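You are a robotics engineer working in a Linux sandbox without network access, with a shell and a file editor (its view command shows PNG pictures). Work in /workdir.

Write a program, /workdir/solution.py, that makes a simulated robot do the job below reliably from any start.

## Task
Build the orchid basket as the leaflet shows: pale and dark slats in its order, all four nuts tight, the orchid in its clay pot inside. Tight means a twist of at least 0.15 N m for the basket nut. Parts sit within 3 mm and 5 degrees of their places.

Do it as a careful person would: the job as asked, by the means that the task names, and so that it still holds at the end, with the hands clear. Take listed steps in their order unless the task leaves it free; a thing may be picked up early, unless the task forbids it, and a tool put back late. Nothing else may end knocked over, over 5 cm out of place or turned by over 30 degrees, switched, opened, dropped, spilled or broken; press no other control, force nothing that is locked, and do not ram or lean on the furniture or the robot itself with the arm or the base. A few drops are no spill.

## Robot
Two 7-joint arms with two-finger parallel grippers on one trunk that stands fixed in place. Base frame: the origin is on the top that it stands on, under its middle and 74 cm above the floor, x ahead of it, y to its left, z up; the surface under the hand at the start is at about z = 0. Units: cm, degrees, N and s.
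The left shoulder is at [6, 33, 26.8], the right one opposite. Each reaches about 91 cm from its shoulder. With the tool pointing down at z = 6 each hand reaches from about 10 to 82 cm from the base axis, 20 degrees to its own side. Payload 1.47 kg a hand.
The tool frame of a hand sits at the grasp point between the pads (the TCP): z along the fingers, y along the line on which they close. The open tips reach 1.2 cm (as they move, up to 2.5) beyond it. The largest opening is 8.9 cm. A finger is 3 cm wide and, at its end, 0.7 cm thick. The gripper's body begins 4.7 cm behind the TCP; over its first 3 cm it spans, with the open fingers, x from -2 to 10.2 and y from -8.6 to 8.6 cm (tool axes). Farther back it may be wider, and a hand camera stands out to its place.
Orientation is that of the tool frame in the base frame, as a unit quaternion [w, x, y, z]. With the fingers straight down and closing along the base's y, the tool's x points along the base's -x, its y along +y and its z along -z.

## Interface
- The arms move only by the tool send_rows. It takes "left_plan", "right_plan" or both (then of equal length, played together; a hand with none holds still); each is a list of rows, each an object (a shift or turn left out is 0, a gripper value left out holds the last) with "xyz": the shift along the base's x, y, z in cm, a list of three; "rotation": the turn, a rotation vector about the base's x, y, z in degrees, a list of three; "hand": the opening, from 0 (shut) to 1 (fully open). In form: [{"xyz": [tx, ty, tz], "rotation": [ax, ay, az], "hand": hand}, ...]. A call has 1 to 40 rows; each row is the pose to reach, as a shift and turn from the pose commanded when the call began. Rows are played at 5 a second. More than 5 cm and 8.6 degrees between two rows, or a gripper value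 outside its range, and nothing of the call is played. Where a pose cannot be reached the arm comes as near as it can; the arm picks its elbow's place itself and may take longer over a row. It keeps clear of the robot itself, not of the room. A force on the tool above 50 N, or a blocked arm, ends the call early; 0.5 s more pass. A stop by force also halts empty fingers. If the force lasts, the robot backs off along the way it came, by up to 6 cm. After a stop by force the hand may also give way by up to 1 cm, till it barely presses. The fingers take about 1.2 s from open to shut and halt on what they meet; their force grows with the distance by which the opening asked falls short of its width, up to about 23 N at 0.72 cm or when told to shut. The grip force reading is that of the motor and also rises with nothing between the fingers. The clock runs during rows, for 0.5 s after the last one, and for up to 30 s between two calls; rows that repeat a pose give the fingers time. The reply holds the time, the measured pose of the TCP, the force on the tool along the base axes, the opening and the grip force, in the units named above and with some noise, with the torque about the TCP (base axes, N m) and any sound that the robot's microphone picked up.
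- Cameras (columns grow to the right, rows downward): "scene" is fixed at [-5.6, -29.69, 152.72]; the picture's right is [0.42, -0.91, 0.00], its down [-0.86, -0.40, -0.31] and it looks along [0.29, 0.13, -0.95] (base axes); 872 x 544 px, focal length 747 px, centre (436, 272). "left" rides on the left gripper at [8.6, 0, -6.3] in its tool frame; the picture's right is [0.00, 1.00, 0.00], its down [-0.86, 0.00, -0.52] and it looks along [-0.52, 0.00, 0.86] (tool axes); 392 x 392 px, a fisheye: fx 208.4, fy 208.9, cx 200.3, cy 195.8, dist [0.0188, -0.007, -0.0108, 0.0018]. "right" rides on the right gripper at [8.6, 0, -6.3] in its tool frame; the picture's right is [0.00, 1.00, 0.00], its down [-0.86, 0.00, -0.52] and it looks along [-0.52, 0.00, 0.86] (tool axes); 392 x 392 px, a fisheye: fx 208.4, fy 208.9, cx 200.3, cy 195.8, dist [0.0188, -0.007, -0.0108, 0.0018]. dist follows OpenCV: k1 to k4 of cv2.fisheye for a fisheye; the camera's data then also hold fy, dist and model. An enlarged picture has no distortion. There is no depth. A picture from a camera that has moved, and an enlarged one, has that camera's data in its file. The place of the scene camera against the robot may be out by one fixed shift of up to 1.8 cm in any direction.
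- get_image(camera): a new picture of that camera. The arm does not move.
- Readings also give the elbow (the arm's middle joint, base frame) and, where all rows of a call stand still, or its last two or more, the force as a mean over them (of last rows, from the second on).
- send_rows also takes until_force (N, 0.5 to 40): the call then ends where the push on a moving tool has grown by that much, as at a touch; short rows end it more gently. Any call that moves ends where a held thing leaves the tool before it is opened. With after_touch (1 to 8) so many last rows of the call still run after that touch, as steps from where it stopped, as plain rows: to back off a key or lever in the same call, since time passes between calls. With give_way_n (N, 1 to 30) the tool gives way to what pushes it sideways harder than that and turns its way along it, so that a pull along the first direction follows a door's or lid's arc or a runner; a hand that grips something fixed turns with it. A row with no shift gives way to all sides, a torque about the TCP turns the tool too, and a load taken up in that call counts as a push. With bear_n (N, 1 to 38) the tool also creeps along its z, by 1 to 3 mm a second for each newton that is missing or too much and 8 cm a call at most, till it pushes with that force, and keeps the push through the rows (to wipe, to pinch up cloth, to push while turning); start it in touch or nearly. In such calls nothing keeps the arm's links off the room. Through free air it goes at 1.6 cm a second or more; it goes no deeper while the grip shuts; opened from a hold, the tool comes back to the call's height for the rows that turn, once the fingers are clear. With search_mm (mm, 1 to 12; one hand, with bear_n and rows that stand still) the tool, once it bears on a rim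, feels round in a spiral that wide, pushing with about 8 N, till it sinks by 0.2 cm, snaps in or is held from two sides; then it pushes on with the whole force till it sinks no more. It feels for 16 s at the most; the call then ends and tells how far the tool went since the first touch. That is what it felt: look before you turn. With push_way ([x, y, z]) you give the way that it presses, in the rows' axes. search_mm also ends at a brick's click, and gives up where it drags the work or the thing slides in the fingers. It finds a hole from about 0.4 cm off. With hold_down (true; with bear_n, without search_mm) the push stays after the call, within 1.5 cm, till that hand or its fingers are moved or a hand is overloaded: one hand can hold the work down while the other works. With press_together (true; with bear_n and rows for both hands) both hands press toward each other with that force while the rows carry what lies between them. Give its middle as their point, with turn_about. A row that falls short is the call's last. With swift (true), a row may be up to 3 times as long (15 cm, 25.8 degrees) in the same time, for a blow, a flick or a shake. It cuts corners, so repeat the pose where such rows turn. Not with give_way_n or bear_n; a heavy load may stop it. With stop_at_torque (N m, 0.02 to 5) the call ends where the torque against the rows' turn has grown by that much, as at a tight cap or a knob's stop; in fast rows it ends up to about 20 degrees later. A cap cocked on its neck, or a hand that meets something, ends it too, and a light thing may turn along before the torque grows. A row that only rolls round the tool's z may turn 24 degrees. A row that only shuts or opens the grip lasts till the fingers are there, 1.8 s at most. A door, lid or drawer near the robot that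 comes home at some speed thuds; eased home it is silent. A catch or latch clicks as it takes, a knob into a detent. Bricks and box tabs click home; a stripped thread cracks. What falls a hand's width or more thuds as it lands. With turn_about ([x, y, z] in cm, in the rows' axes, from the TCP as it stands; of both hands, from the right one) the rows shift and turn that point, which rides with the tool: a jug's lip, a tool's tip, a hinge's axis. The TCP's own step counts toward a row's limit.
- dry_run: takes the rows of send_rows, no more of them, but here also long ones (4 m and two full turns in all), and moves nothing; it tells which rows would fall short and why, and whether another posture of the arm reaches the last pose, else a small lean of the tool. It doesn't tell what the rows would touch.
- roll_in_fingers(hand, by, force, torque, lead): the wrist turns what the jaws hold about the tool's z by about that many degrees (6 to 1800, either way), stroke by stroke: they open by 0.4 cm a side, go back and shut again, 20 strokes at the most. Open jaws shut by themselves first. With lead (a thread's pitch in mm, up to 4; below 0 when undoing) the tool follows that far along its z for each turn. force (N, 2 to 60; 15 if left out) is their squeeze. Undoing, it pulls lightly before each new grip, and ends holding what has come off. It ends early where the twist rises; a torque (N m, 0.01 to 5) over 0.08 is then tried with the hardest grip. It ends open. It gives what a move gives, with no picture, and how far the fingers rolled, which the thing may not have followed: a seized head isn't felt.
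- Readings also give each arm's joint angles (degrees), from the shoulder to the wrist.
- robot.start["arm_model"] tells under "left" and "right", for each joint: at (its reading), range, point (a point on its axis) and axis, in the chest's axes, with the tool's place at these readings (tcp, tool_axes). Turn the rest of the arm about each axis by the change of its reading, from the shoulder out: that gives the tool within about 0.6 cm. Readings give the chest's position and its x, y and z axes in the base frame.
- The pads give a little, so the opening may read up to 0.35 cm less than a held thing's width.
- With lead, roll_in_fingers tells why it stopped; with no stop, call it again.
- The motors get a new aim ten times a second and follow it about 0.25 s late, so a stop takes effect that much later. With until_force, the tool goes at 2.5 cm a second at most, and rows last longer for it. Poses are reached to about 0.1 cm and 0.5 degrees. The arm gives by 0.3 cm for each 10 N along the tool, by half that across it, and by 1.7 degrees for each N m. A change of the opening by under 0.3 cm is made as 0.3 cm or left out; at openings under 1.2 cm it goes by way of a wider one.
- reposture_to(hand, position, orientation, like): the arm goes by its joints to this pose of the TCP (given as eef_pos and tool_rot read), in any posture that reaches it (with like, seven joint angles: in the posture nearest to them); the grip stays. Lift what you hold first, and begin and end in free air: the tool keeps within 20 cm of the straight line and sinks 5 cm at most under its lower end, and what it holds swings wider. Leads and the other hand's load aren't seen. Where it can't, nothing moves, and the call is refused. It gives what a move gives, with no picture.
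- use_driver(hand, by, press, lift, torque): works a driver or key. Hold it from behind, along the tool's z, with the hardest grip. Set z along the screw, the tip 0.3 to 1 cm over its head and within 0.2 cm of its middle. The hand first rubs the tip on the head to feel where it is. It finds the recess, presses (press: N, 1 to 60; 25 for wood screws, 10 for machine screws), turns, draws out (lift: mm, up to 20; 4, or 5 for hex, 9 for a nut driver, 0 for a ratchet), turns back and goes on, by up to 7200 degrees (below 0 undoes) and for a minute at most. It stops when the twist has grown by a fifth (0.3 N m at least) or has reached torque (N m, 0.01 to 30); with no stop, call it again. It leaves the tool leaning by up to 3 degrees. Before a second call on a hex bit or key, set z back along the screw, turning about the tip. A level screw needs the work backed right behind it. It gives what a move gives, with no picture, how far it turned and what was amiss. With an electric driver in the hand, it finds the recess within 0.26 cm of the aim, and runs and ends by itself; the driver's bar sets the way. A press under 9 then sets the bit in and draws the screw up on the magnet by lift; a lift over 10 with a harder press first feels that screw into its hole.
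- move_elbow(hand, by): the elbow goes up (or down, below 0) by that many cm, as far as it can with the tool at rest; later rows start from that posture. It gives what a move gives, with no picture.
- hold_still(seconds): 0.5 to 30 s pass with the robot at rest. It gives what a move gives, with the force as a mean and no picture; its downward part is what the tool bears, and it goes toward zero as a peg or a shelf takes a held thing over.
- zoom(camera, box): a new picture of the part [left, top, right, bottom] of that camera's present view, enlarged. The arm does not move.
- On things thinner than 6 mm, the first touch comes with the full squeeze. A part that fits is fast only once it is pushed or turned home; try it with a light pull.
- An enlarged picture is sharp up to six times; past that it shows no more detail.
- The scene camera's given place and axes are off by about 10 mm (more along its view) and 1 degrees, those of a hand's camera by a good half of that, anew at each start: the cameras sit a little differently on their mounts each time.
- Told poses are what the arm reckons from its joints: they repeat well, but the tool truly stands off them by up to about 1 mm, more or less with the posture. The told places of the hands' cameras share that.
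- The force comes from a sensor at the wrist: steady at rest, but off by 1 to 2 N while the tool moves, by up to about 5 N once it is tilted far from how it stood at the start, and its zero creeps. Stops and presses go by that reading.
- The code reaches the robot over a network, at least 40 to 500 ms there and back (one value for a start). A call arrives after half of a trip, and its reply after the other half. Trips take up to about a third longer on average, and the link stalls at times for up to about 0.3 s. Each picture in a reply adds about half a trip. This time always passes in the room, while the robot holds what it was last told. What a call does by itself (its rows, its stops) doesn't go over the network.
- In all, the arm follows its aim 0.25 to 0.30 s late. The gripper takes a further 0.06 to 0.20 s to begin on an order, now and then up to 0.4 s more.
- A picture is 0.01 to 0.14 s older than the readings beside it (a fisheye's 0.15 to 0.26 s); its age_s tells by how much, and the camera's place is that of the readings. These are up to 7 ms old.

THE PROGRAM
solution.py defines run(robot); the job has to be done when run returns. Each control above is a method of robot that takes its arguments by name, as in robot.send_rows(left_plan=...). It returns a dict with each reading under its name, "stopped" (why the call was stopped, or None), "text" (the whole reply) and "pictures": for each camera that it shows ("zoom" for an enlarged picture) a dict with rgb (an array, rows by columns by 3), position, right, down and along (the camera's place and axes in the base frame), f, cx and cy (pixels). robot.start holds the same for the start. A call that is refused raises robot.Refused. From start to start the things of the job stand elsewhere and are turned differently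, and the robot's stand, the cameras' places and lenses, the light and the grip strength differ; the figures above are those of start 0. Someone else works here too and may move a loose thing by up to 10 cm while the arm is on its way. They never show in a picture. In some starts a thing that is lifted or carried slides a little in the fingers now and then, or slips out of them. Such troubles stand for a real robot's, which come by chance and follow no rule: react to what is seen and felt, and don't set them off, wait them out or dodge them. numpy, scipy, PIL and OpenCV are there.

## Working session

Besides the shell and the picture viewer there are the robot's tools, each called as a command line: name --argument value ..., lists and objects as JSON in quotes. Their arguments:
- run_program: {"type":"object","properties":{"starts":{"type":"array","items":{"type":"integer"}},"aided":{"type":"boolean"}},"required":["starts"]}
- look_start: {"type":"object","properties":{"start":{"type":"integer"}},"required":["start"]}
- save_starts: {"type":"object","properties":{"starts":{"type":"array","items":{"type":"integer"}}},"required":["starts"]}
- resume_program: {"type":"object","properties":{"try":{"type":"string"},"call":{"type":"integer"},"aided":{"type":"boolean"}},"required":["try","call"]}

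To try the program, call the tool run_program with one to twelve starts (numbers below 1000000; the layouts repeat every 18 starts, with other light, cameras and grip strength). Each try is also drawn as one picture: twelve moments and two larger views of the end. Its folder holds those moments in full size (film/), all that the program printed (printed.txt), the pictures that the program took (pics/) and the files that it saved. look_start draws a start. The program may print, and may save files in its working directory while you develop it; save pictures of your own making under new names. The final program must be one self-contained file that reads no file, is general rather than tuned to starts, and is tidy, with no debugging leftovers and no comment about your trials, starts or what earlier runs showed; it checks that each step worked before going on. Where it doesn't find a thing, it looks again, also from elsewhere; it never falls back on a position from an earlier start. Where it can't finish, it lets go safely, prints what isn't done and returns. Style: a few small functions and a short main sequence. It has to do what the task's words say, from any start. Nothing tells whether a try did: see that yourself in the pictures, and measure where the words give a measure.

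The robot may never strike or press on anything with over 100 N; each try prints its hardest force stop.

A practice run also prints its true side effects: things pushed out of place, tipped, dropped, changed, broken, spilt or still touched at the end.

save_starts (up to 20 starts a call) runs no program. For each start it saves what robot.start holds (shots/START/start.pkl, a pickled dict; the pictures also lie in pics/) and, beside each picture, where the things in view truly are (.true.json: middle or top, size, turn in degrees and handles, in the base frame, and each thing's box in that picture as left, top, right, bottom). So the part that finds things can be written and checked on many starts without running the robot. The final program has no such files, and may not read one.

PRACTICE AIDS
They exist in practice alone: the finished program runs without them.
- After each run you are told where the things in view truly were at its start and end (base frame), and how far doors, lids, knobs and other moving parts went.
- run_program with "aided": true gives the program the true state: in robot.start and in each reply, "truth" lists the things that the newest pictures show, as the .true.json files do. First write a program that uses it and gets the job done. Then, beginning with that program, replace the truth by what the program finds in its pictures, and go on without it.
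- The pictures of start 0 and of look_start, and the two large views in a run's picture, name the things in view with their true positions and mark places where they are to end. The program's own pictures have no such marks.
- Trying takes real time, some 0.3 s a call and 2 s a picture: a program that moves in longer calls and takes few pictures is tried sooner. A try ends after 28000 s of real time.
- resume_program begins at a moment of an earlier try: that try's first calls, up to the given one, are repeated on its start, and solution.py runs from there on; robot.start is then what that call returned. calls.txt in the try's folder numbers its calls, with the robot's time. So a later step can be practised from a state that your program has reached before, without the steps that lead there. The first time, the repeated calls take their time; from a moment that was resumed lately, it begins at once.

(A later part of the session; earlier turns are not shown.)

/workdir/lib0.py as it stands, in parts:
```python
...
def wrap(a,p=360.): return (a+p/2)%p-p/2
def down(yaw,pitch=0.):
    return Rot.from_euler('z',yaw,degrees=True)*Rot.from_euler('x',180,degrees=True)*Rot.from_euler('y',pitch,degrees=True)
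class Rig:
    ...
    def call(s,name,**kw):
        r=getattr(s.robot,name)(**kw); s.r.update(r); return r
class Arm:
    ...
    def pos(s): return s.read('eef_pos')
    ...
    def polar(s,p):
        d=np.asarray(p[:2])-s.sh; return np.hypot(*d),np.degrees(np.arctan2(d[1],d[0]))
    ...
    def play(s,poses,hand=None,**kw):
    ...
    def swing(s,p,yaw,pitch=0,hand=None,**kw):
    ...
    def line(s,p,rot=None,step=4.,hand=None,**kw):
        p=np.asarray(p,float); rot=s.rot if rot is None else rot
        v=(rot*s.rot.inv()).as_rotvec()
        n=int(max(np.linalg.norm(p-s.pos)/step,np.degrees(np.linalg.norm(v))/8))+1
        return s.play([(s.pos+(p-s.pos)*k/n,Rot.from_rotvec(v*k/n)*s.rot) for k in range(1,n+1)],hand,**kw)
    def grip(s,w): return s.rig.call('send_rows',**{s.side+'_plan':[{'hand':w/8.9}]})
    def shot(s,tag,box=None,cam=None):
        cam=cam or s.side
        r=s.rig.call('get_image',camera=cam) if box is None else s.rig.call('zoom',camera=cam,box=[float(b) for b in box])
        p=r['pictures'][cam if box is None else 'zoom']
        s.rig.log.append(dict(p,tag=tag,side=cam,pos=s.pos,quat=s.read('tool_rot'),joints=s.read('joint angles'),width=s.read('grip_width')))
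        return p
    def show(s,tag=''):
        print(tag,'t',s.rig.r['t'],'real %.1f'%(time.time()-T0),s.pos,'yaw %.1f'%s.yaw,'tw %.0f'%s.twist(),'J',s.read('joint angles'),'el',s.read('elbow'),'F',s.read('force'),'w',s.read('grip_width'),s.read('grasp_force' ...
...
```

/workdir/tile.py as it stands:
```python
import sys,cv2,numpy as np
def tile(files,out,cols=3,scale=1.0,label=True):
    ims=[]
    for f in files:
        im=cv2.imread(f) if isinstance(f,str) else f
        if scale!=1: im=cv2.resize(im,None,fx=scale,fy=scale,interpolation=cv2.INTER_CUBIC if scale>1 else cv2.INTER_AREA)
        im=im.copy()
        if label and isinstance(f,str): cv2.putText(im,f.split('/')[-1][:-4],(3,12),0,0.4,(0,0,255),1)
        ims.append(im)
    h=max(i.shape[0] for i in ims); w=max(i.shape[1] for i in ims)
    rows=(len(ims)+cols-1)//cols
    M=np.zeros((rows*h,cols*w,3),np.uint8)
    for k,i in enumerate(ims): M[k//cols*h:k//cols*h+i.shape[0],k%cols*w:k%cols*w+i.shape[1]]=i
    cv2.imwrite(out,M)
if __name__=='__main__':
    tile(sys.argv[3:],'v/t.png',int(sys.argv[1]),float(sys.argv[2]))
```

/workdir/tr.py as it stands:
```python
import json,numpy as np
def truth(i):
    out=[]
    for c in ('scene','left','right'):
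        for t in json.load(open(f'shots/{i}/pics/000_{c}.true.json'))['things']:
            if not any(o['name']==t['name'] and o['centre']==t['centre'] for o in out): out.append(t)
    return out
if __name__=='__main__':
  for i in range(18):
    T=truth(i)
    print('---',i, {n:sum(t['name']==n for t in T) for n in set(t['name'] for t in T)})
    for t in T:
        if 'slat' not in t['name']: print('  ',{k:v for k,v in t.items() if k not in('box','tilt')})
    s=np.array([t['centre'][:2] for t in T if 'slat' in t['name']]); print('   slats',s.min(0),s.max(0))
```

View /workdir/v/t.png

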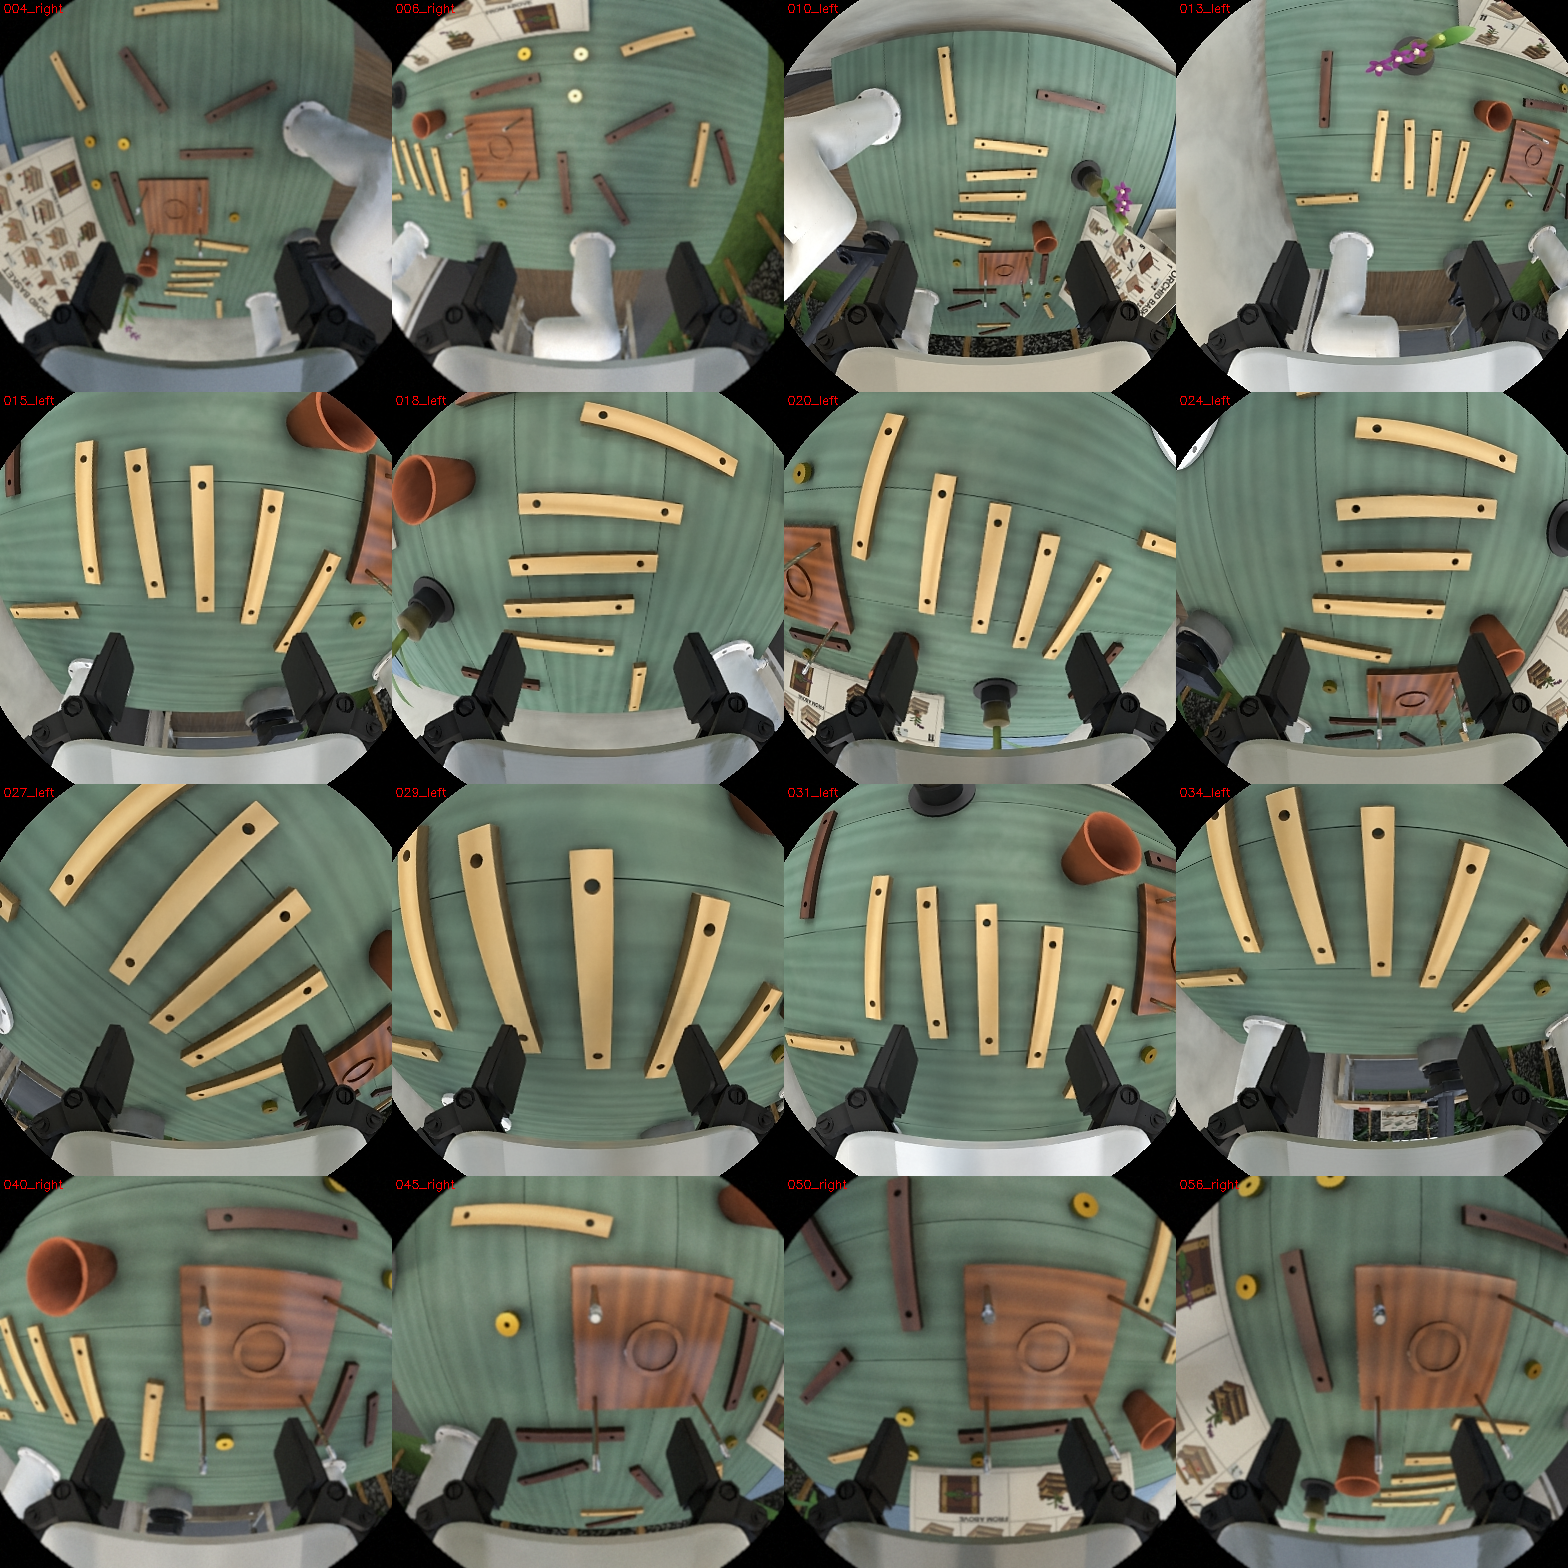

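```bash
cd /workdir; cat > cam0.py <<'E'
import numpy as np, cv2
from scipy.spatial.transform import Rotation as Rot
class View:
    def __init__(s,p,fix=np.zeros(6)):
        s.p=p; s.rgb=p['rgb']; R=Rot.from_matrix(np.array([p['right'],p['down'],p['along']]).T).as_matrix()
        s.R=R@Rot.from_rotvec(fix[3:6]).as_matrix(); s.pos=p['position']+R@fix[:3]
        s.f=np.array([p['f'],p.get('fy',p['f'])]); s.c=np.array([p['cx'],p['cy']]); s.k=p.get('dist')
        if len(fix)>6: s.f=s.f*(1+fix[6]); s.c=s.c+fix[7:9]*100
    def bend(s,t):
        k=s.k; q=t*t; return t*(1+q*(k[0]+q*(k[1]+q*(k[2]+q*k[3]))))
    def pixel(s,P):
        d=(np.asarray(P)-s.pos)@s.R
        if s.k is None: return d[...,:2]/np.maximum(d[...,2:],1e-6)*s.f+s.c
        r=np.linalg.norm(d[...,:2],axis=-1,keepdims=True)+1e-9
        return d[...,:2]/r*s.bend(np.arctan2(r,d[...,2:]))*s.f+s.c
    def ray(s,px):
        u=(np.asarray(px,float)-s.c)/s.f
        if s.k is None: d=np.concatenate([u,np.ones_like(u[...,:1])],-1)
        else:
            r=np.linalg.norm(u,axis=-1,keepdims=True)+1e-9; t=r
            for _ in range(8): t=t+r-s.bend(t)
            d=np.concatenate([u/r*np.sin(t),np.cos(t)],-1)
        return d/np.linalg.norm(d,axis=-1,keepdims=True)@s.R.T
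    def plane(s,px,z):
        d=s.ray(px); return s.pos+d*(z-s.pos[2])/d[...,2:]
    def sample(s,P):
        q=s.pixel(P).astype(np.float32); return cv2.remap(s.rgb,q[...,0],q[...,1],cv2.INTER_CUBIC)
def grid(c,hx,hy,res,z,yaw=0):
    a,b=np.meshgrid(np.arange(-hx,hx+1e-6,res),np.arange(-hy,hy+1e-6,res),indexing='ij')
    t=np.radians(yaw)
    return np.stack([c[0]+a*np.cos(t)-b*np.sin(t),c[1]+a*np.sin(t)+b*np.cos(t),np.full_like(a,z)],-1)
E
cat > cal0.py <<'E'
import pickle,sys
from cam0 import *
from tr import truth
from scipy.optimize import least_squares
np.set_printoptions(precision=3,suppress=True,linewidth=150)
log=pickle.load(open('runs/005_start0/log.pkl','rb'))
for p in log[:-1]:
    T=Rot.from_quat(np.roll(p['quat'],-1)).as_matrix(); v=View(p)
    print(p['tag'],T.T@(v.pos-p['pos']),Rot.from_matrix(T.T@v.R).as_euler('zyx',degrees=True))
S=[t for t in truth(0) if 'pale' in t['name'] and 0<t['centre'][1]<30]
H=np.array([[t['centre'][0]+k*6.3*np.cos(np.radians(t['yaw'])),t['centre'][1]+k*6.3*np.sin(np.radians(t['yaw'])),1.2] for t in S for k in(-1,1)])
cal=[p for p in log if p['tag']=='cal']
def hole(v,P,rad):
    for it in range(3):
        G=grid(P,rad,rad,0.04,1.2); im=v.sample(G).astype(np.float32)
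        g=im[...,0]
        r=np.hypot(*(G[...,:2]-P[:2]).transpose(2,0,1))
        if it==0:
            b=cv2.GaussianBlur(g,(0,0),5); c=np.minimum(cv2.morphologyEx(b,cv2.MORPH_CLOSE,cv2.getStructuringElement(2,(31,31))),255)
            sc=np.where(r<rad*.9,c-b,0); i=np.unravel_index(sc.argmax(),g.shape)
            if sc.max()<50: return None
            P=G[i]; rad=0.9; continue
        hi=np.median(g[(r>.6)&(r<.75)]); lo=np.percentile(g[r<.3],30)
        w=np.clip(((hi-g)/(hi-lo)-.3)/.4,0,1)*(r<.65)
        P=(G*w[...,None]).sum((0,1))/w.sum()
    return P,2*np.sqrt(w.sum()*.0016/np.pi)
fix=np.zeros(6)
for rnd in range(2):
  obs=[]
  for i,p in enumerate(cal):
    v=View(p,fix)
    for j,P in enumerate(H):
        q=v.pixel(P)
        if np.hypot(*(q-196))>185 or (q[1]>235 and abs(q[0]-200)>60) or q[1]>330: continue
        h=hole(v,P,1.3 if rnd==0 else .9)
        if h is not None: obs.append((i,j,v.pixel(h[0]),h[1]))
  print(len(obs),'dia',np.median([o[3] for o in obs]))
  for nf,freez in ((6,0),(6,1),(9,1)):
    def res(x):
        V=[View(p,x[:nf]) for p in cal]; X=x[nf:-1].reshape(-1,2); z=1.2+freez*x[-1]
        return np.concatenate([V[i].pixel([*X[j],z])-q for i,j,q,_ in obs])
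    r=least_squares(res,np.r_[np.zeros(nf),H[:,:2].ravel(),0],loss='soft_l1',f_scale=.5)
    X=r.x[nf:-1].reshape(-1,2)
    print(r.x[:3],np.degrees(r.x[3:6]),r.x[6:nf],'dz',r.x[-1],'rms',np.sqrt(np.mean(r.fun**2)),np.median(abs(r.fun)),'len',np.linalg.norm(X[::2]-X[1::2],axis=1),'off',(X-H[:,:2]).mean(0))
    if nf==6 and not freez: fix=r.x[:6]; e=r.fun.reshape(-1,2); print([np.round(np.median([e[k] for k,o in enumerate(obs) if o[0]==i],0),2) for i in range(len(cal))])
E
python3 cal0.py
```

```text
survey [ 8.581  0.018 -6.352] [ 89.753 -31.051  -0.091]
survey [ 8.553  0.006 -6.373] [ 90.255 -31.05    0.108]
survey [ 8.623  0.059 -6.346] [ 90.19  -31.103   0.096]
survey [ 8.593  0.005 -6.333] [ 89.913 -31.176  -0.054]
cal [ 8.62  -0.003 -6.38 ] [ 90.015 -31.038  -0.121]
cal [ 8.622 -0.016 -6.354] [ 89.981 -31.085  -0.031]
cal [ 8.523  0.046 -6.356] [ 90.061 -31.15    0.111]
cal [ 8.601  0.013 -6.342] [ 90.078 -31.225   0.063]
cal [ 8.625  0.004 -6.383] [ 89.912 -31.149  -0.101]
cal [ 8.647 -0.036 -6.397] [ 89.806 -31.016  -0.133]
cal [ 8.631 -0.    -6.34 ] [ 89.936 -31.155  -0.024]
cal [ 8.612 -0.    -6.345] [ 89.94  -31.135  -0.111]
rod [ 8.497  0.034 -6.347] [ 90.037 -31.068  -0.015]
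rod [ 8.66  -0.073 -6.35 ] [ 89.999 -31.198   0.003]
rod [ 8.677  0.025 -6.377] [ 90.016 -31.171  -0.037]
rod [ 8.572  0.1   -6.294] [ 90.121 -31.137   0.104]
66 dia 0.7330409
[-0.455 -0.067 -0.01 ] [-0.011 -0.025 -0.456] [] dz -2.6207211150488456 rms 0.2801297398205815 0.17572048337358126 len [11.975 11.972 11.964 11.961 11.939] off [ 0.016 -0.017]
[array([ 0.25, -0.57]), array([-0.14,  0.29]), array([-0.16, -0.36]), array([0.33, 0.  ]), array([-0.1 , -0.04]), array([-0.04,  0.13]), array([-0.01,  0.11]), array([-0.03,  0.17])]
[-0.455 -0.063 -0.009] [-0.008 -0.025 -0.457] [] dz 0.005690746711156149 rms 0.28008317794654447 0.17714586399215193 len [11.972 11.969 11.96  11.958 11.935] off [ 0.016 -0.016]
[-0.446 -0.079  0.081] [-0.07   0.092 -0.447] [-0.006  0.005  0.002] dz -0.014206745867772068 rms 0.2687764909418307 0.1741376744608374 len [12.019 11.998 11.978 11.975 11.973] off [ 0.015 -0.02 ]
64 dia 0.73033583
[-0.457 -0.055 -0.003] [ 0.024 -0.018 -0.465] [] dz -1.5225741420849448 rms 0.27477674265987456 0.17145408688946873 len [11.923 11.965 11.957 11.957 11.911] off [ 0.019 -0.009]
[array([ 0.26, -0.31]), array([-0.1 ,  0.36]), array([-0.17, -0.34]), array([0.32, 0.04]), array([-0.11, -0.12]), array([-0.04,  0.1 ]), array([-0.05,  0.14]), array([-0.03,  0.15])]
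[-0.456 -0.036 -0.002] [ 0.042 -0.018 -0.471] [] dz 0.0282071528370492 rms 0.27371917086038383 0.17524181581217135 len [11.9   11.949 11.94  11.939 11.893] off [ 0.019 -0.008]
[-0.449 -0.065  0.075] [ 0.049  0.075 -0.461] [-0.005  0.004 -0.002] dz 0.0023892066903350006 rms 0.26617118286525226 0.17602800770388427 len [11.97  11.983 11.964 11.962 11.936] off [ 0.016 -0.013]
```

```bash
cd /workdir; cat > exp2.py <<'E'
def zoom_at(rig,cam,P,half,tag):
    base=rig.robot.start['pictures']['scene']; v=View(base); q=v.pixel(np.array(P,float)); h=half*v.f[0]/((np.array(P)-v.pos)@v.R[:,2])
    p=rig.call('zoom',camera='scene',box=[q[0]-h*1.6,q[1]-h,q[0]+h*1.6,q[1]+h])['pictures']['zoom']; rig.log.append(dict(p,tag=tag))
def run(robot):
    rig=Rig(robot); L=Arm(rig,'left'); R=Arm(rig,'right')
    def settle(tag):
        o=[R.pos]
        for i in range(3):
            rig.call('hold_still',seconds=.5); o.append(R.pos)
        print(tag,rig.r['t'],*o,'%.2f'%R.yaw)
    R.swing([40,-55,30],90); settle('swing')
    L.swing([25,30,36],-90)
    zoom_at(rig,'scene',[36,-13,6],8,'floor'); zoom_at(rig,'scene',[48.9,4.6,4],6,'pot'); zoom_at(rig,'scene',[55,18,10],12,'orchid'); zoom_at(rig,'scene',[26,-50,1],6,'nut')
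    R.line([40,-65,20]); settle('line')
    R.grip(2.0); R.show(); zoom_at(rig,'scene',[40,-65,26],12,'grip')
    t=rig.r['t']; rig.call('send_rows',right_plan=[{'xyz':[0,0,0],'rotation':[0,0,-22.5*k]} for k in range(1,5)]); R.show('roll %.1f'%(rig.r['t']-t)); settle('roll')
    zoom_at(rig,'scene',[40,-65,26],12,'grip')
    t=rig.r['t']; rig.call('send_rows',right_plan=[{'xyz':[0,10*k,2*k],'rotation':[0,0,20*k]} for k in range(1,5)],swift=True); R.show('swift %.1f'%(rig.r['t']-t)); settle('swift')
    t=rig.r['t']; rig.call('send_rows',right_plan=[{'xyz':[0,-40*k,-8*k],'rotation':[0,0,-80*k]} for k in (.1,.35,.65,.9,.98,1,1)],swift=True); R.show('swift %.1f'%(rig.r['t']-t)); settle('swift ease')
    for d in (.1,.1,-.05,.03):
        rig.call('send_rows',right_plan=[{'xyz':[d,0,0]}]); settle('step %.2f'%d)
    print(rig.call('dry_run',right_plan=[{'xyz':[40,0,0]}]))
    print(rig.call('get_image',camera='right').keys())
    pickle.dump(rig.log,open('log.pkl','wb'))
E
cat lib0.py cam0.py exp2.py > solution.py
```

```text
(no output)
```

run_program --starts '[5]'

```text
start 5: the program ran to its end; ended at 51 s after 46 calls; force stops 0; side effects: none; picture: runs/006_start5/film.png
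truly, at the start (base frame, cm): basket floor middle [36.0, -13.0, 5.7], turned -90.0 degrees; clay pot middle [48.9, 4.6, 3.8], turned -85.0 degrees; orchid middle [55.4, 17.7, 10.5], turned -75.0 degrees; pale basket slat middle [30.2, -0.3, 0.6], turned 2.0 degrees; pale basket slat middle [21.5, 5.1, 0.6], turned 9.0 degrees; pale basket slat middle [33.6, 11.6, 0.6], turned 4.0 degrees; pale basket slat middle [31.0, 19.1, 0.6], turned 23.0 degrees; dark basket slat middle [23.9, -25.8, 0.6], turned -13.0 degrees; dark basket slat middle [44.2, -32.4, 0.6], turned -4.0 degrees; dark basket slat middle [55.7, -53.9, 0.6], turned 84.0 degrees; dark basket slat middle [27.4, -42.3, 0.6], turned -1.0 degrees; pale basket slat middle [32.7, 39.6, 0.6], turned 21.0 degrees; pale basket slat middle [40.2, 26.4, 0.6], turned 5.0 degrees; pale basket slat middle [33.2, -51.7, 0.6], turned 2.0 degrees; pale basket slat middle [34.6, -62.5, 0.6], turned 2.0 degrees; dark basket slat middle [33.2, -47.6, 0.6], turned 1.0 degrees
truly, at the end (base frame, cm): basket floor middle [36.0, -13.0, 5.7], turned -90.0 degrees; clay pot middle [48.9, 4.6, 3.8], turned -85.0 degrees; orchid middle [55.4, 17.7, 10.5], turned -75.0 degrees; pale basket slat middle [30.2, -0.3, 0.6], turned 2.0 degrees; pale basket slat middle [21.5, 5.1, 0.6], turned 9.0 degrees; pale basket slat middle [33.6, 11.6, 0.6], turned 4.0 degrees; pale basket slat middle [31.0, 19.1, 0.6], turned 23.0 degrees; dark basket slat middle [23.9, -25.8, 0.6], turned -13.0 degrees; dark basket slat middle [44.2, -32.4, 0.6], turned -4.0 degrees; dark basket slat middle [55.7, -53.9, 0.6], turned 84.0 degrees; dark basket slat middle [27.4, -42.3, 0.6], turned -1.0 degrees; pale basket slat middle [32.7, 39.6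, 0.6], turned 21.0 degrees; pale basket slat middle [40.2, 26.4, 0.6], turned 5.0 degrees; pale basket slat middle [33.2, -51.7, 0.6], turned 2.0 degrees; pale basket slat middle [34.6, -62.5, 0.6], turned 2.0 degrees; dark basket slat middle [33.2, -47.6, 0.6], turned 1.0 degrees
swing 6.5 [ 40.04 -54.97  29.98] [ 40.02 -55.02  29.96] [ 40.02 -55.02  29.96] [ 40.02 -55.02  29.96] 89.84
line 15.5 [ 39.98 -65.    20.  ] [ 39.95 -64.99  20.03] [ 39.96 -65.    20.04] [ 39.96 -65.    20.04] 89.84
 t 17.4 real 22.4 [ 39.96 -64.99  20.03] yaw 89.8 tw 133 J [  54.7  -32.6  -86.9  118.3  -35.3   68.2 -106.7] el [  1.3  -48.69  51.59] F [0.  0.  0.1] w 1.96 0.1
roll 1.7 t 19.1 real 25.1 [ 39.94 -65.01  20.03] yaw -0.2 tw 43 J [ 55.2 -10.3 -95.5 120.  -11.7  59.8 -34.2] el [  7.   -40.71  55.49] F [ 0.1 -0.1  0.2] w 1.96 0.0
roll 22.5 [ 39.94 -65.01  20.03] [ 39.98 -64.99  20.04] [ 39.98 -64.99  20.04] [ 39.98 -64.99  20.04] 0.23
swift 2.2 t 24.7 real 31.7 [ 39.87 -24.96  28.08] yaw 80.0 tw 67 J [ 56.6 -32.1 -34.6 132.  -18.6  76.  -49.1] el [  1.99 -44.59  53.91] F [-0.1  0.   0. ] w 1.96 0.1
swift 28.2 [ 39.87 -24.96  28.08] [ 39.9  -24.99  28.05] [ 39.9  -24.99  28.05] [ 39.9  -24.99  28.05] 80.18
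swift 2.1 t 30.3 real 38.0 [ 39.87 -65.01  20.04] yaw 0.0 tw 43 J [ 53.6 -10.3 -93.8 120.4 -12.1  59.4 -34.1] el [  6.91 -40.6   55.59] F [-0.1  0.1  0. ] w 1.96 0.0
swift ease 33.7 [ 39.87 -65.01  20.04] [ 39.91 -64.96  20.03] [ 39.91 -64.96  20.04] [ 39.91 -64.96  20.04] 0.11
step 0.10 38.0 [ 39.99 -64.99  20.03] [ 39.99 -64.99  20.03] [ 39.99 -64.99  20.03] [ 39.99 -64.99  20.03] 0.11
step 0.10 42.3 [ 40.13 -64.97  20.04] [ 40.13 -64.96  20.03] [ 40.13 -64.96  20.03] [ 40.13 -64.96  20.03] 0.11
step -0.05 46.6 [ 40.13 -64.96  20.03] [ 40.13 -64.96  20.03] [ 40.13 -64.96  20.03] [ 40.13 -64.96  20.03] 0.11
step 0.03 50.9 [ 40.13 -64.96  20.03] [ 40.13 -64.96  20.03] [ 40.13 -64.96  20.03] [ 40.13 -64.96  20.03] 0.11
{'stopped': None, 'text': 'right hand would fall short: row 1 (row 1: the arm is stretched; short by 11.9 cm and 0.0 degrees; no clear posture reaches the last pose from here)', 'right hand would fall short': 'row 1 (row 1: the arm is stretched; short by 11.9 cm and 0.0 degrees; no clear posture reaches the last pose from here)', 'pictures': {}}
dict_keys(['stopped', 'text', 'taken', 'pictures'])
```

```bash
cd /workdir; d=$(ls -d runs/* | tail -1); head -c 1500 $d/printed.txt;  python3 tile.py 2 1 $(ls $d/pics/*zoom.png)
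```

```text
swing 6.5 [ 40.04 -54.97  29.98] [ 40.02 -55.02  29.96] [ 40.02 -55.02  29.96] [ 40.02 -55.02  29.96] 89.84
line 15.5 [ 39.98 -65.    20.  ] [ 39.95 -64.99  20.03] [ 39.96 -65.    20.04] [ 39.96 -65.    20.04] 89.84
 t 17.4 real 22.4 [ 39.96 -64.99  20.03] yaw 89.8 tw 133 J [  54.7  -32.6  -86.9  118.3  -35.3   68.2 -106.7] el [  1.3  -48.69  51.59] F [0.  0.  0.1] w 1.96 0.1
roll 1.7 t 19.1 real 25.1 [ 39.94 -65.01  20.03] yaw -0.2 tw 43 J [ 55.2 -10.3 -95.5 120.  -11.7  59.8 -34.2] el [  7.   -40.71  55.49] F [ 0.1 -0.1  0.2] w 1.96 0.0
roll 22.5 [ 39.94 -65.01  20.03] [ 39.98 -64.99  20.04] [ 39.98 -64.99  20.04] [ 39.98 -64.99  20.04] 0.23
swift 2.2 t 24.7 real 31.7 [ 39.87 -24.96  28.08] yaw 80.0 tw 67 J [ 56.6 -32.1 -34.6 132.  -18.6  76.  -49.1] el [  1.99 -44.59  53.91] F [-0.1  0.   0. ] w 1.96 0.1
swift 28.2 [ 39.87 -24.96  28.08] [ 39.9  -24.99  28.05] [ 39.9  -24.99  28.05] [ 39.9  -24.99  28.05] 80.18
swift 2.1 t 30.3 real 38.0 [ 39.87 -65.01  20.04] yaw 0.0 tw 43 J [ 53.6 -10.3 -93.8 120.4 -12.1  59.4 -34.1] el [  6.91 -40.6   55.59] F [-0.1  0.1  0. ] w 1.96 0.0
swift ease 33.7 [ 39.87 -65.01  20.04] [ 39.91 -64.96  20.03] [ 39.91 -64.96  20.04] [ 39.91 -64.96  20.04] 0.11
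step 0.10 38.0 [ 39.99 -64.99  20.03] [ 39.99 -64.99  20.03] [ 39.99 -64.99  20.03] [ 39.99 -64.99  20.03] 0.11
step 0.10 42.3 [ 40.13 -64.97  20.04] [ 40.13 -64.96  20.03] [ 40.13 -64.96  20.03] [ 40.13 -64.96  20.03] 0.11
step -0.05 46.6 [ 40.13 -64.96  20.03] [ 40.13 -64.96  20.03] [ 40.13
```

View /workdir/v/t.png

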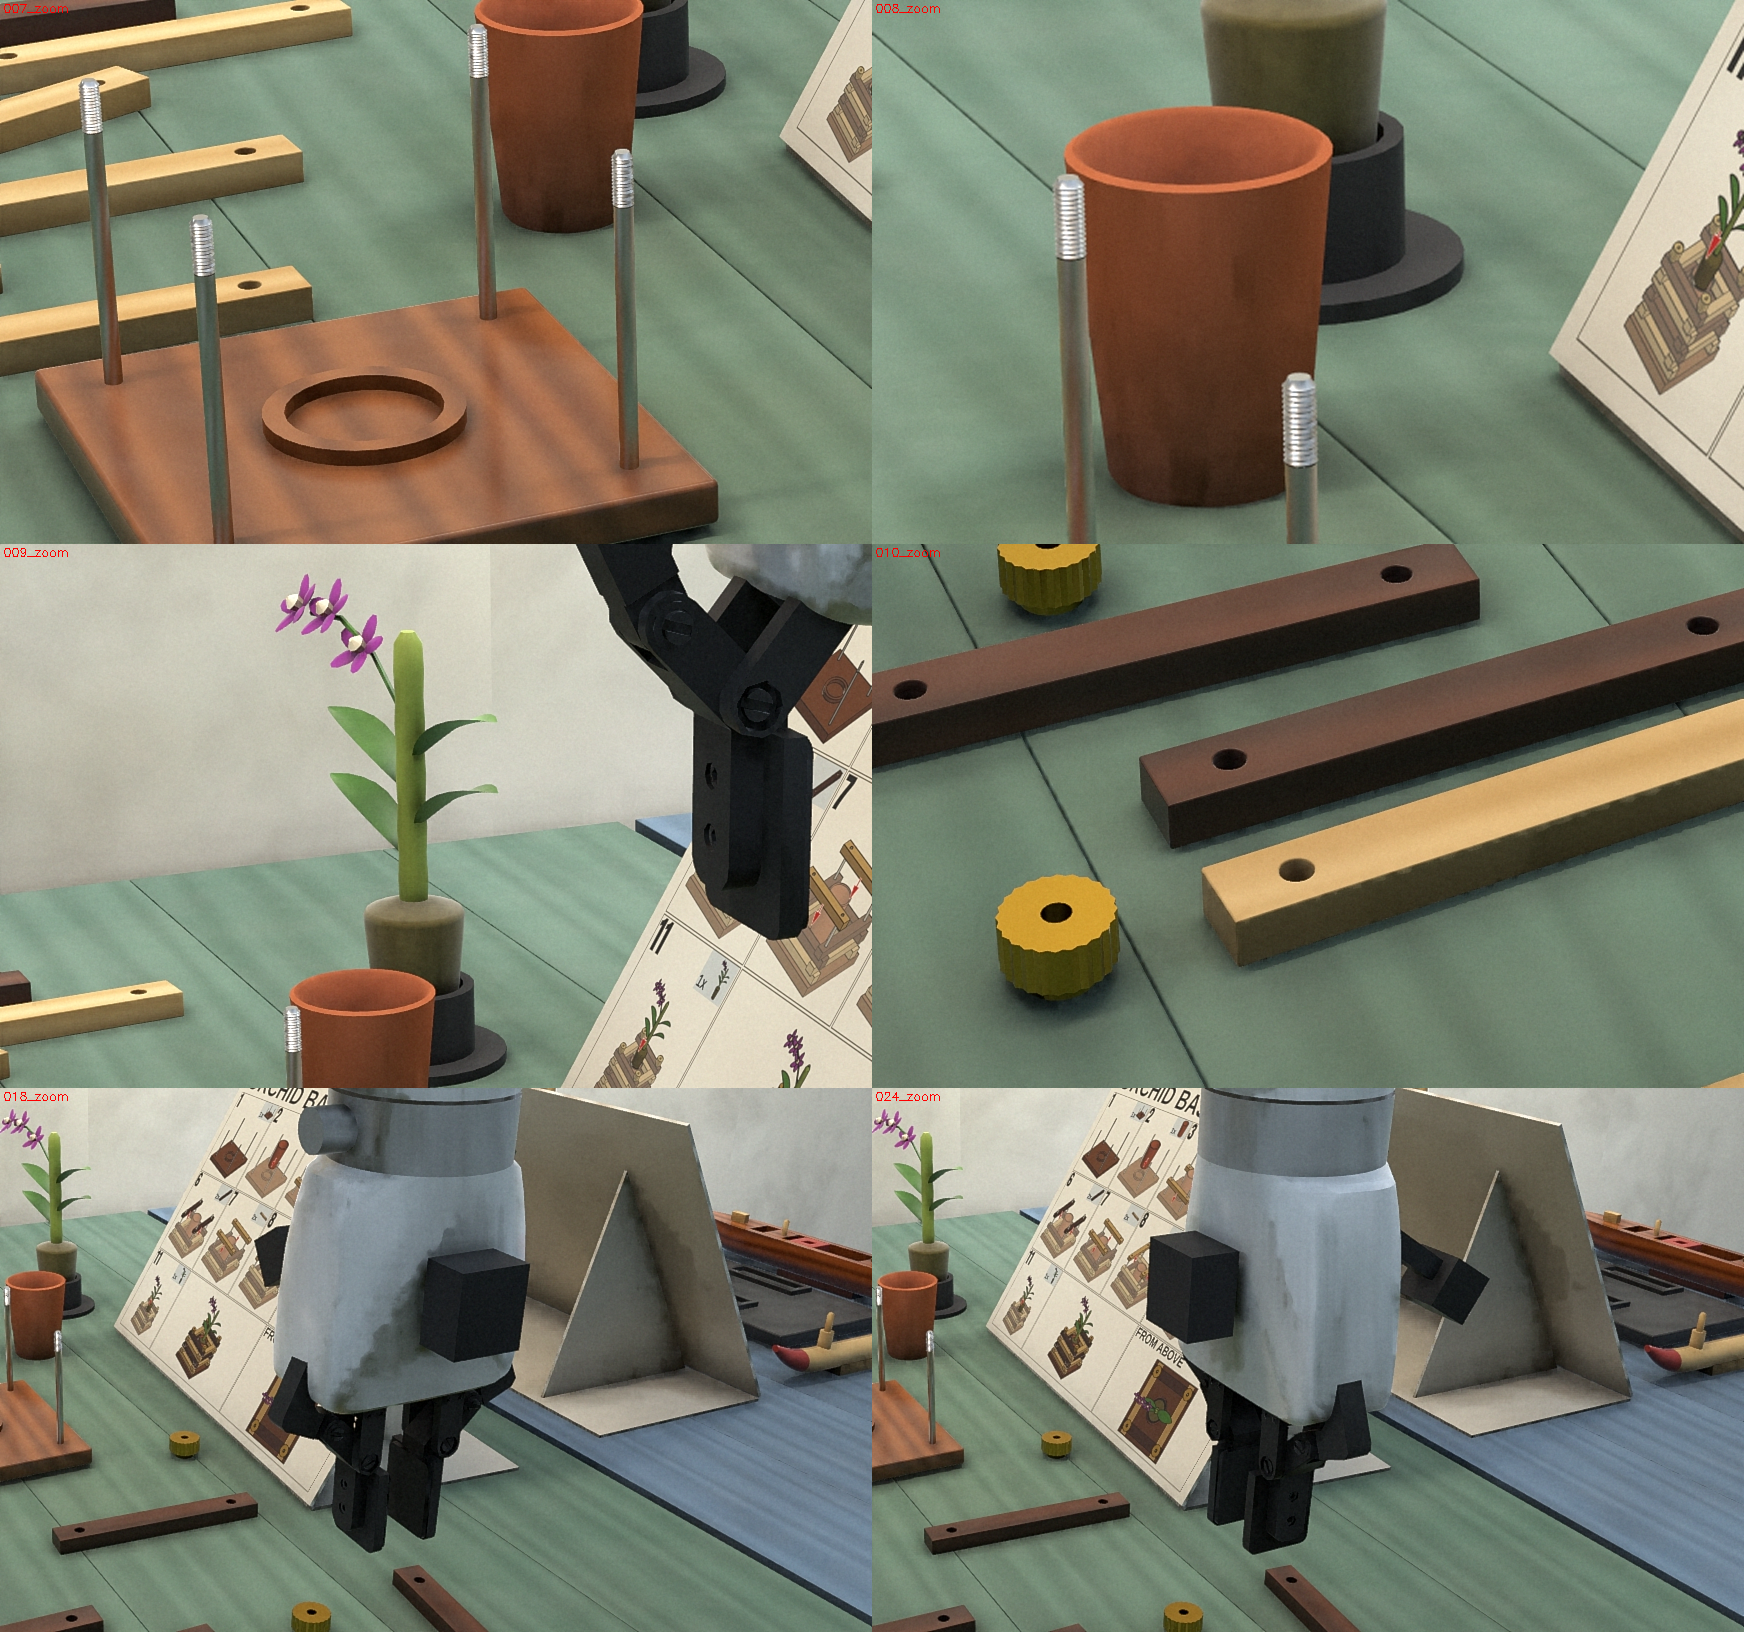

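```bash
cd /workdir
cat > lib1.py <<'E'
def fine(a,p,rot,n=3):
    a.line(p,rot)
    for i in range(n):
        a.play([(np.array(p,float),rot)]*2)
        if np.linalg.norm(a.pos-p)<.04: break
def find(robot,name,near):
    T=[t for t in robot.start['truth'] if name in t['name']]
    t=min(T,key=lambda t:np.hypot(t['centre'][0]-near[0],t['centre'][1]-near[1])); return np.array(t['centre']),t['yaw']
def zoom_at(rig,P,half,tag):
    base=rig.robot.start['pictures']['scene']; v=View(base); q=v.pixel(np.array(P,float)); h=half*v.f[0]/((np.array(P)-v.pos)@v.R[:,2])
    r=rig.call('zoom',camera='scene',box=[q[0]-h*1.6,q[1]-h,q[0]+h*1.6,q[1]+h]); p=r['pictures']['zoom']; rig.log.append(dict(p,tag=tag))
    print(tag,[(t['name'][:4],t['centre'],t['yaw'],t['tilt']) for t in r.get('truth',[]) if np.hypot(t['centre'][0]-P[0],t['centre'][1]-P[1])<9])
def pick_slat(robot,a,name,near):
    c,y=find(robot,name,near); y=a.polar(c)[1]+wrap(y-a.polar(c)[1],180)
    a.swing([c[0],c[1],20],y,hand=3.3/8.9); a.line([c[0],c[1],7],down(y)); a.shot('hover')
    a.line([c[0],c[1],2.7],down(y),until_force=5); a.show('down'); a.grip(0); a.show('grip')
    a.line([c[0],c[1],20],down(y))
def put_slat(a,p,y,z):
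    a.swing([*p,20],y); fine(a,[*p,14.6],down(y)); a.show('over'); a.shot('inhand')
    r=a.line([*p,z],down(y),step=.5,until_force=4); a.show('low')
    a.shot('low')
E
cat > exp3.py <<'E'
def run(robot):
    rig=Rig(robot); L=Arm(rig,'left'); R=Arm(rig,'right')
    R.swing([30,-15,28],-90,hand=2/8.9); L.swing([30,18,26],90,-45); L.shot('side',[130,90,270,230]); R.grip(3.2); L.shot('side',[130,90,270,230]); R.show('R')
    rig.log[-1]['rpos']=R.pos
    L.swing([30,35,36],0)
    c,_=find(robot,'pot',(0,0))
    R.swing([c[0],c[1],28],-90,hand=7.6/8.9); R.line([c[0],c[1],14]); R.shot('pot'); R.line([c[0],c[1],7.2]); R.grip(0); R.show('pot'); R.line([c[0],c[1],22]);R.shot('pot')
    R.swing([36,-13,22],-90); fine(R,[36,-13,10],down(-90)); R.line([36,-13,7.5],step=.3,until_force=4); R.show('potdown'); R.grip(7.5); R.line([36,-13,22])
    zoom_at(rig,[36,-13,6],9,'potin')
    pick_slat(robot,R,'pale',(33,-52)); put_slat(R,[30,-13],-90,7); zoom_at(rig,[33,-13,8],9,'s1')
    R.line([30,-13,3],step=.3,until_force=2); R.show('lower');zoom_at(rig,[33,-13,8],9,'s1')
    R.grip(2.6); R.show('open'); R.line([30,-13,20]); zoom_at(rig,[33,-13,8],9,'s1')
    pick_slat(robot,R,'pale',(34,-62)); put_slat(R,[42.15,-13],-90,6.5); R.grip(2.6); R.show('open'); R.line([42,-13,20]); zoom_at(rig,[36,-13,8],9,'s2')
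    pickle.dump(rig.log,open('log.pkl','wb'))
E
cat lib0.py cam0.py lib1.py exp3.py > solution.py
```

```text
(no output)
```

run_program --starts '[5]' --aided true

```text
start 5: the program ran to its end; ended at 93 s after 59 calls; force stops 0; side effects: none; picture: runs/007_start5/film.png
truly, at the start (base frame, cm): basket floor middle [36.0, -13.0, 5.7], turned -90.0 degrees; clay pot middle [48.9, 4.6, 3.8], turned -85.0 degrees; orchid middle [55.4, 17.7, 10.5], turned -75.0 degrees; pale basket slat middle [30.2, -0.3, 0.6], turned 2.0 degrees; pale basket slat middle [21.5, 5.1, 0.6], turned 9.0 degrees; pale basket slat middle [33.6, 11.6, 0.6], turned 4.0 degrees; pale basket slat middle [31.0, 19.1, 0.6], turned 23.0 degrees; dark basket slat middle [23.9, -25.8, 0.6], turned -13.0 degrees; dark basket slat middle [44.2, -32.4, 0.6], turned -4.0 degrees; dark basket slat middle [55.7, -53.9, 0.6], turned 84.0 degrees; dark basket slat middle [27.4, -42.3, 0.6], turned -1.0 degrees; pale basket slat middle [32.7, 39.6, 0.6], turned 21.0 degrees; pale basket slat middle [40.2, 26.4, 0.6], turned 5.0 degrees; pale basket slat middle [33.2, -51.7, 0.6], turned 2.0 degrees; pale basket slat middle [34.6, -62.5, 0.6], turned 2.0 degrees; dark basket slat middle [33.2, -47.6, 0.6], turned 1.0 degrees
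truly, at the end (base frame, cm): basket floor middle [36.0, -13.0, 5.7], turned -90.0 degrees; clay pot middle [36.1, -13.0, 5.5], turned -85.0 degrees; orchid middle [55.4, 17.7, 10.5], turned -75.0 degrees; pale basket slat middle [30.2, -0.3, 0.6], turned 2.0 degrees; pale basket slat middle [21.5, 5.1, 0.6], turned 9.0 degrees; pale basket slat middle [33.6, 11.6, 0.6], turned 4.0 degrees; pale basket slat middle [31.0, 19.1, 0.6], turned 23.0 degrees; dark basket slat middle [23.9, -25.8, 0.6], turned -13.0 degrees; dark basket slat middle [44.2, -32.4, 0.6], turned -4.0 degrees; dark basket slat middle [55.7, -53.9, 0.6], turned 84.0 degrees; dark basket slat middle [27.4, -42.3, 0.6], turned -1.0 degrees; pale basket slat middle [32.7, 39.6, 0.6], turned 21.0 degrees; pale basket slat middle [40.2, 26.4, 0.6], turned 5.0 degrees; pale basket slat middle [30.0, -13.0, 2.3], turned -90.0 degrees; pale basket slat middle [42.0, -13.0, 2.3], turned -89.0 degrees; dark basket slat middle [33.2, -47.6, 0.6], turned 1.0 degrees
t 54.1 real 64.5 [ 33.2  -51.7    2.76] yaw 2.2 tw 37 J [ 21.7  -0.3 -56.3 157.7  -0.8  22.5 -36.2] el [ 10.21 -36.01  56.11] F [-0.2  0.   0.5] w 2.0 27.5
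over t 61.0 real 78.0 [ 29.97 -13.02  14.59] yaw -90.0 tw -130 J [ 20.7 -26.1  19.3 155.   10.8  50.3 121.2] el [ -2.49 -34.4   55.3 ] F [ 0.1 -0.1  0. ] w 2.0 28.3
low t 65.1 real 85.1 [ 30.01 -12.97   7.02] yaw -90.0 tw -130 J [ 19.1 -13.4  22.4 160.3   9.9  32.3 122.6] el [  3.4  -31.78  56.39] F [-0.1  0.1  0. ] w 2.0 27.9
s1 [('bask', [36.0, -13.0, 5.7], -90.0, 0), ('clay', [36.1, -13.1, 5.5], -85.0, 0), ('pale', [30.0, -13.0, 4.9], -90.0, 0)]
STOP stopped in row 3 (right hand): the force on the tool changed by as much as was asked; the commanded pose now lies on the row's line, as far along as the tool got
lower t 66.8 real 89.2 [ 30.04 -12.96   6.85] yaw -90.0 tw -130 J [ 19.  -13.   22.5 160.2   9.7  31.9 122.7] el [  3.58 -31.69  56.41] F [ 0.   0.  -0.2] w 2.0 27.9
s1 [('bask', [36.0, -13.0, 5.7], -90.0, 0), ('clay', [36.1, -13.0, 5.5], -85.0, 0), ('pale', [30.0, -12.9, 4.7], -90.0, 0)]
open t 68.3 real 93.6 [ 30.   -13.     6.98] yaw -90.0 tw -130 J [ 19.1 -13.6  22.5 160.6   9.8  31.8 122.7] el [  3.31 -31.81  56.41] F [-2.5  0.   3.3] w 2.56 0.0
s1 [('bask', [36.0, -13.0, 5.7], -90.0, 0), ('clay', [36.1, -13.0, 5.5], -85.0, 0), ('pale', [30.0, -13.0, 2.3], -90.0, 0)]
down t 77.7 real 108.3 [ 34.61 -62.45   2.71] yaw 1.9 tw 48 J [  0.   16.6 -43.5 140.5  23.9  29.5 -65.4] el [ 18.01 -36.6   53.77] F [-0.1  0.   0.2] w 3.28 0.1
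grip t 79.2 real 110.4 [ 34.61 -62.46   2.73] yaw 1.9 tw 48 J [  0.   16.6 -43.5 140.5  23.9  29.5 -65.4] el [ 18.01 -36.6   53.77] F [0.  0.  0.3] w 2.0 27.8
over t 88.4 real 126.0 [ 42.2  -12.99  14.57] yaw -90.4 tw -119 J [ 24.   -4.3   4.8 136.4   0.7  47.7 118.8] el [  8.61 -31.41  56.4 ] F [-0.1 -0.2  0.2] w 2.0 28.4
STOP stopped in row 3 (right hand): the force on the tool changed by as much as was asked; the commanded pose now lies on the row's line, as far along as the tool got
low t 89.9 real 129.8 [ 42.11 -12.96  14.01] yaw -90.4 tw -119 J [ 24.   -3.8   4.9 136.9   0.7  46.7 118.8] el [  8.8  -31.29  56.41] F [-0.5 -0.5  0.7] w 2.0 27.8
open t 91.3 real 132.6 [ 42.18 -13.    14.  ] yaw -90.4 tw -119 J [ 24.   -3.7   4.9 136.8   0.7  46.7 118.7] el [  8.88 -31.2   56.4 ] F [0.  0.  0.2] w 2.6 0.0
s2 [('bask', [36.0, -13.0, 5.7], -90.0, 0), ('clay', [36.1, -13.0, 5.5], -85.0, 0), ('pale', [30.0, -13.0, 2.3], -90.0, 0), ('pale', [42.0, -13.0, 2.3], -89.0, 0)]
```

```bash
cd /workdir; d=$(ls -d runs/* | tail -1); head -n 5 $d/printed.txt;  python3 - $d <<'E'
import pickle,sys,cv2
from tile import tile
log=pickle.load(open(sys.argv[1]+'/log.pkl','rb'))
tile([p['rgb'][...,::-1] for p in log if 'side' in p],'v/t.png',4,1)
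tile([p['rgb'][...,::-1] for p in log if 'side' not in p][1:],'v/t2.png',2,.7)
E
```

```text
R t 17.9 real 17.2 [ 29.98 -14.93  28.03] yaw -89.8 tw -127 J [ 22.5 -36.3  11.2 139.8   6.9  76.  119.7] el [ -6.6  -37.09  53.5 ] F [0.2 0.  0. ] w 3.16 0.0
pot t 30.8 real 31.0 [48.92  4.6   7.27] yaw -89.8 tw -131 J [ 26.9  30.9  16.2 102.9 -10.9  47.9 138.2] el [ 22.6  -22.92  49.3 ] F [-0.2 -0.7  2.2] w 5.72 27.6
STOP stopped in row 6 (right hand): the force on the tool changed by as much as was asked; the commanded pose now lies on the row's line, as far along as the tool got
potdown t 42.3 real 48.5 [ 36.03 -13.02   8.96] yaw -90.0 tw -124 J [ 18.4  -6.9  15.6 150.    2.9  36.6 121.4] el [  6.99 -31.2   56.5 ] F [-0.2 -0.4  0.9] w 5.72 27.4
potin [('bask', [36.0, -13.0, 5.7], -90.0, 0), ('clay', [36.1, -13.1, 5.5], -85.0, 0)]
```

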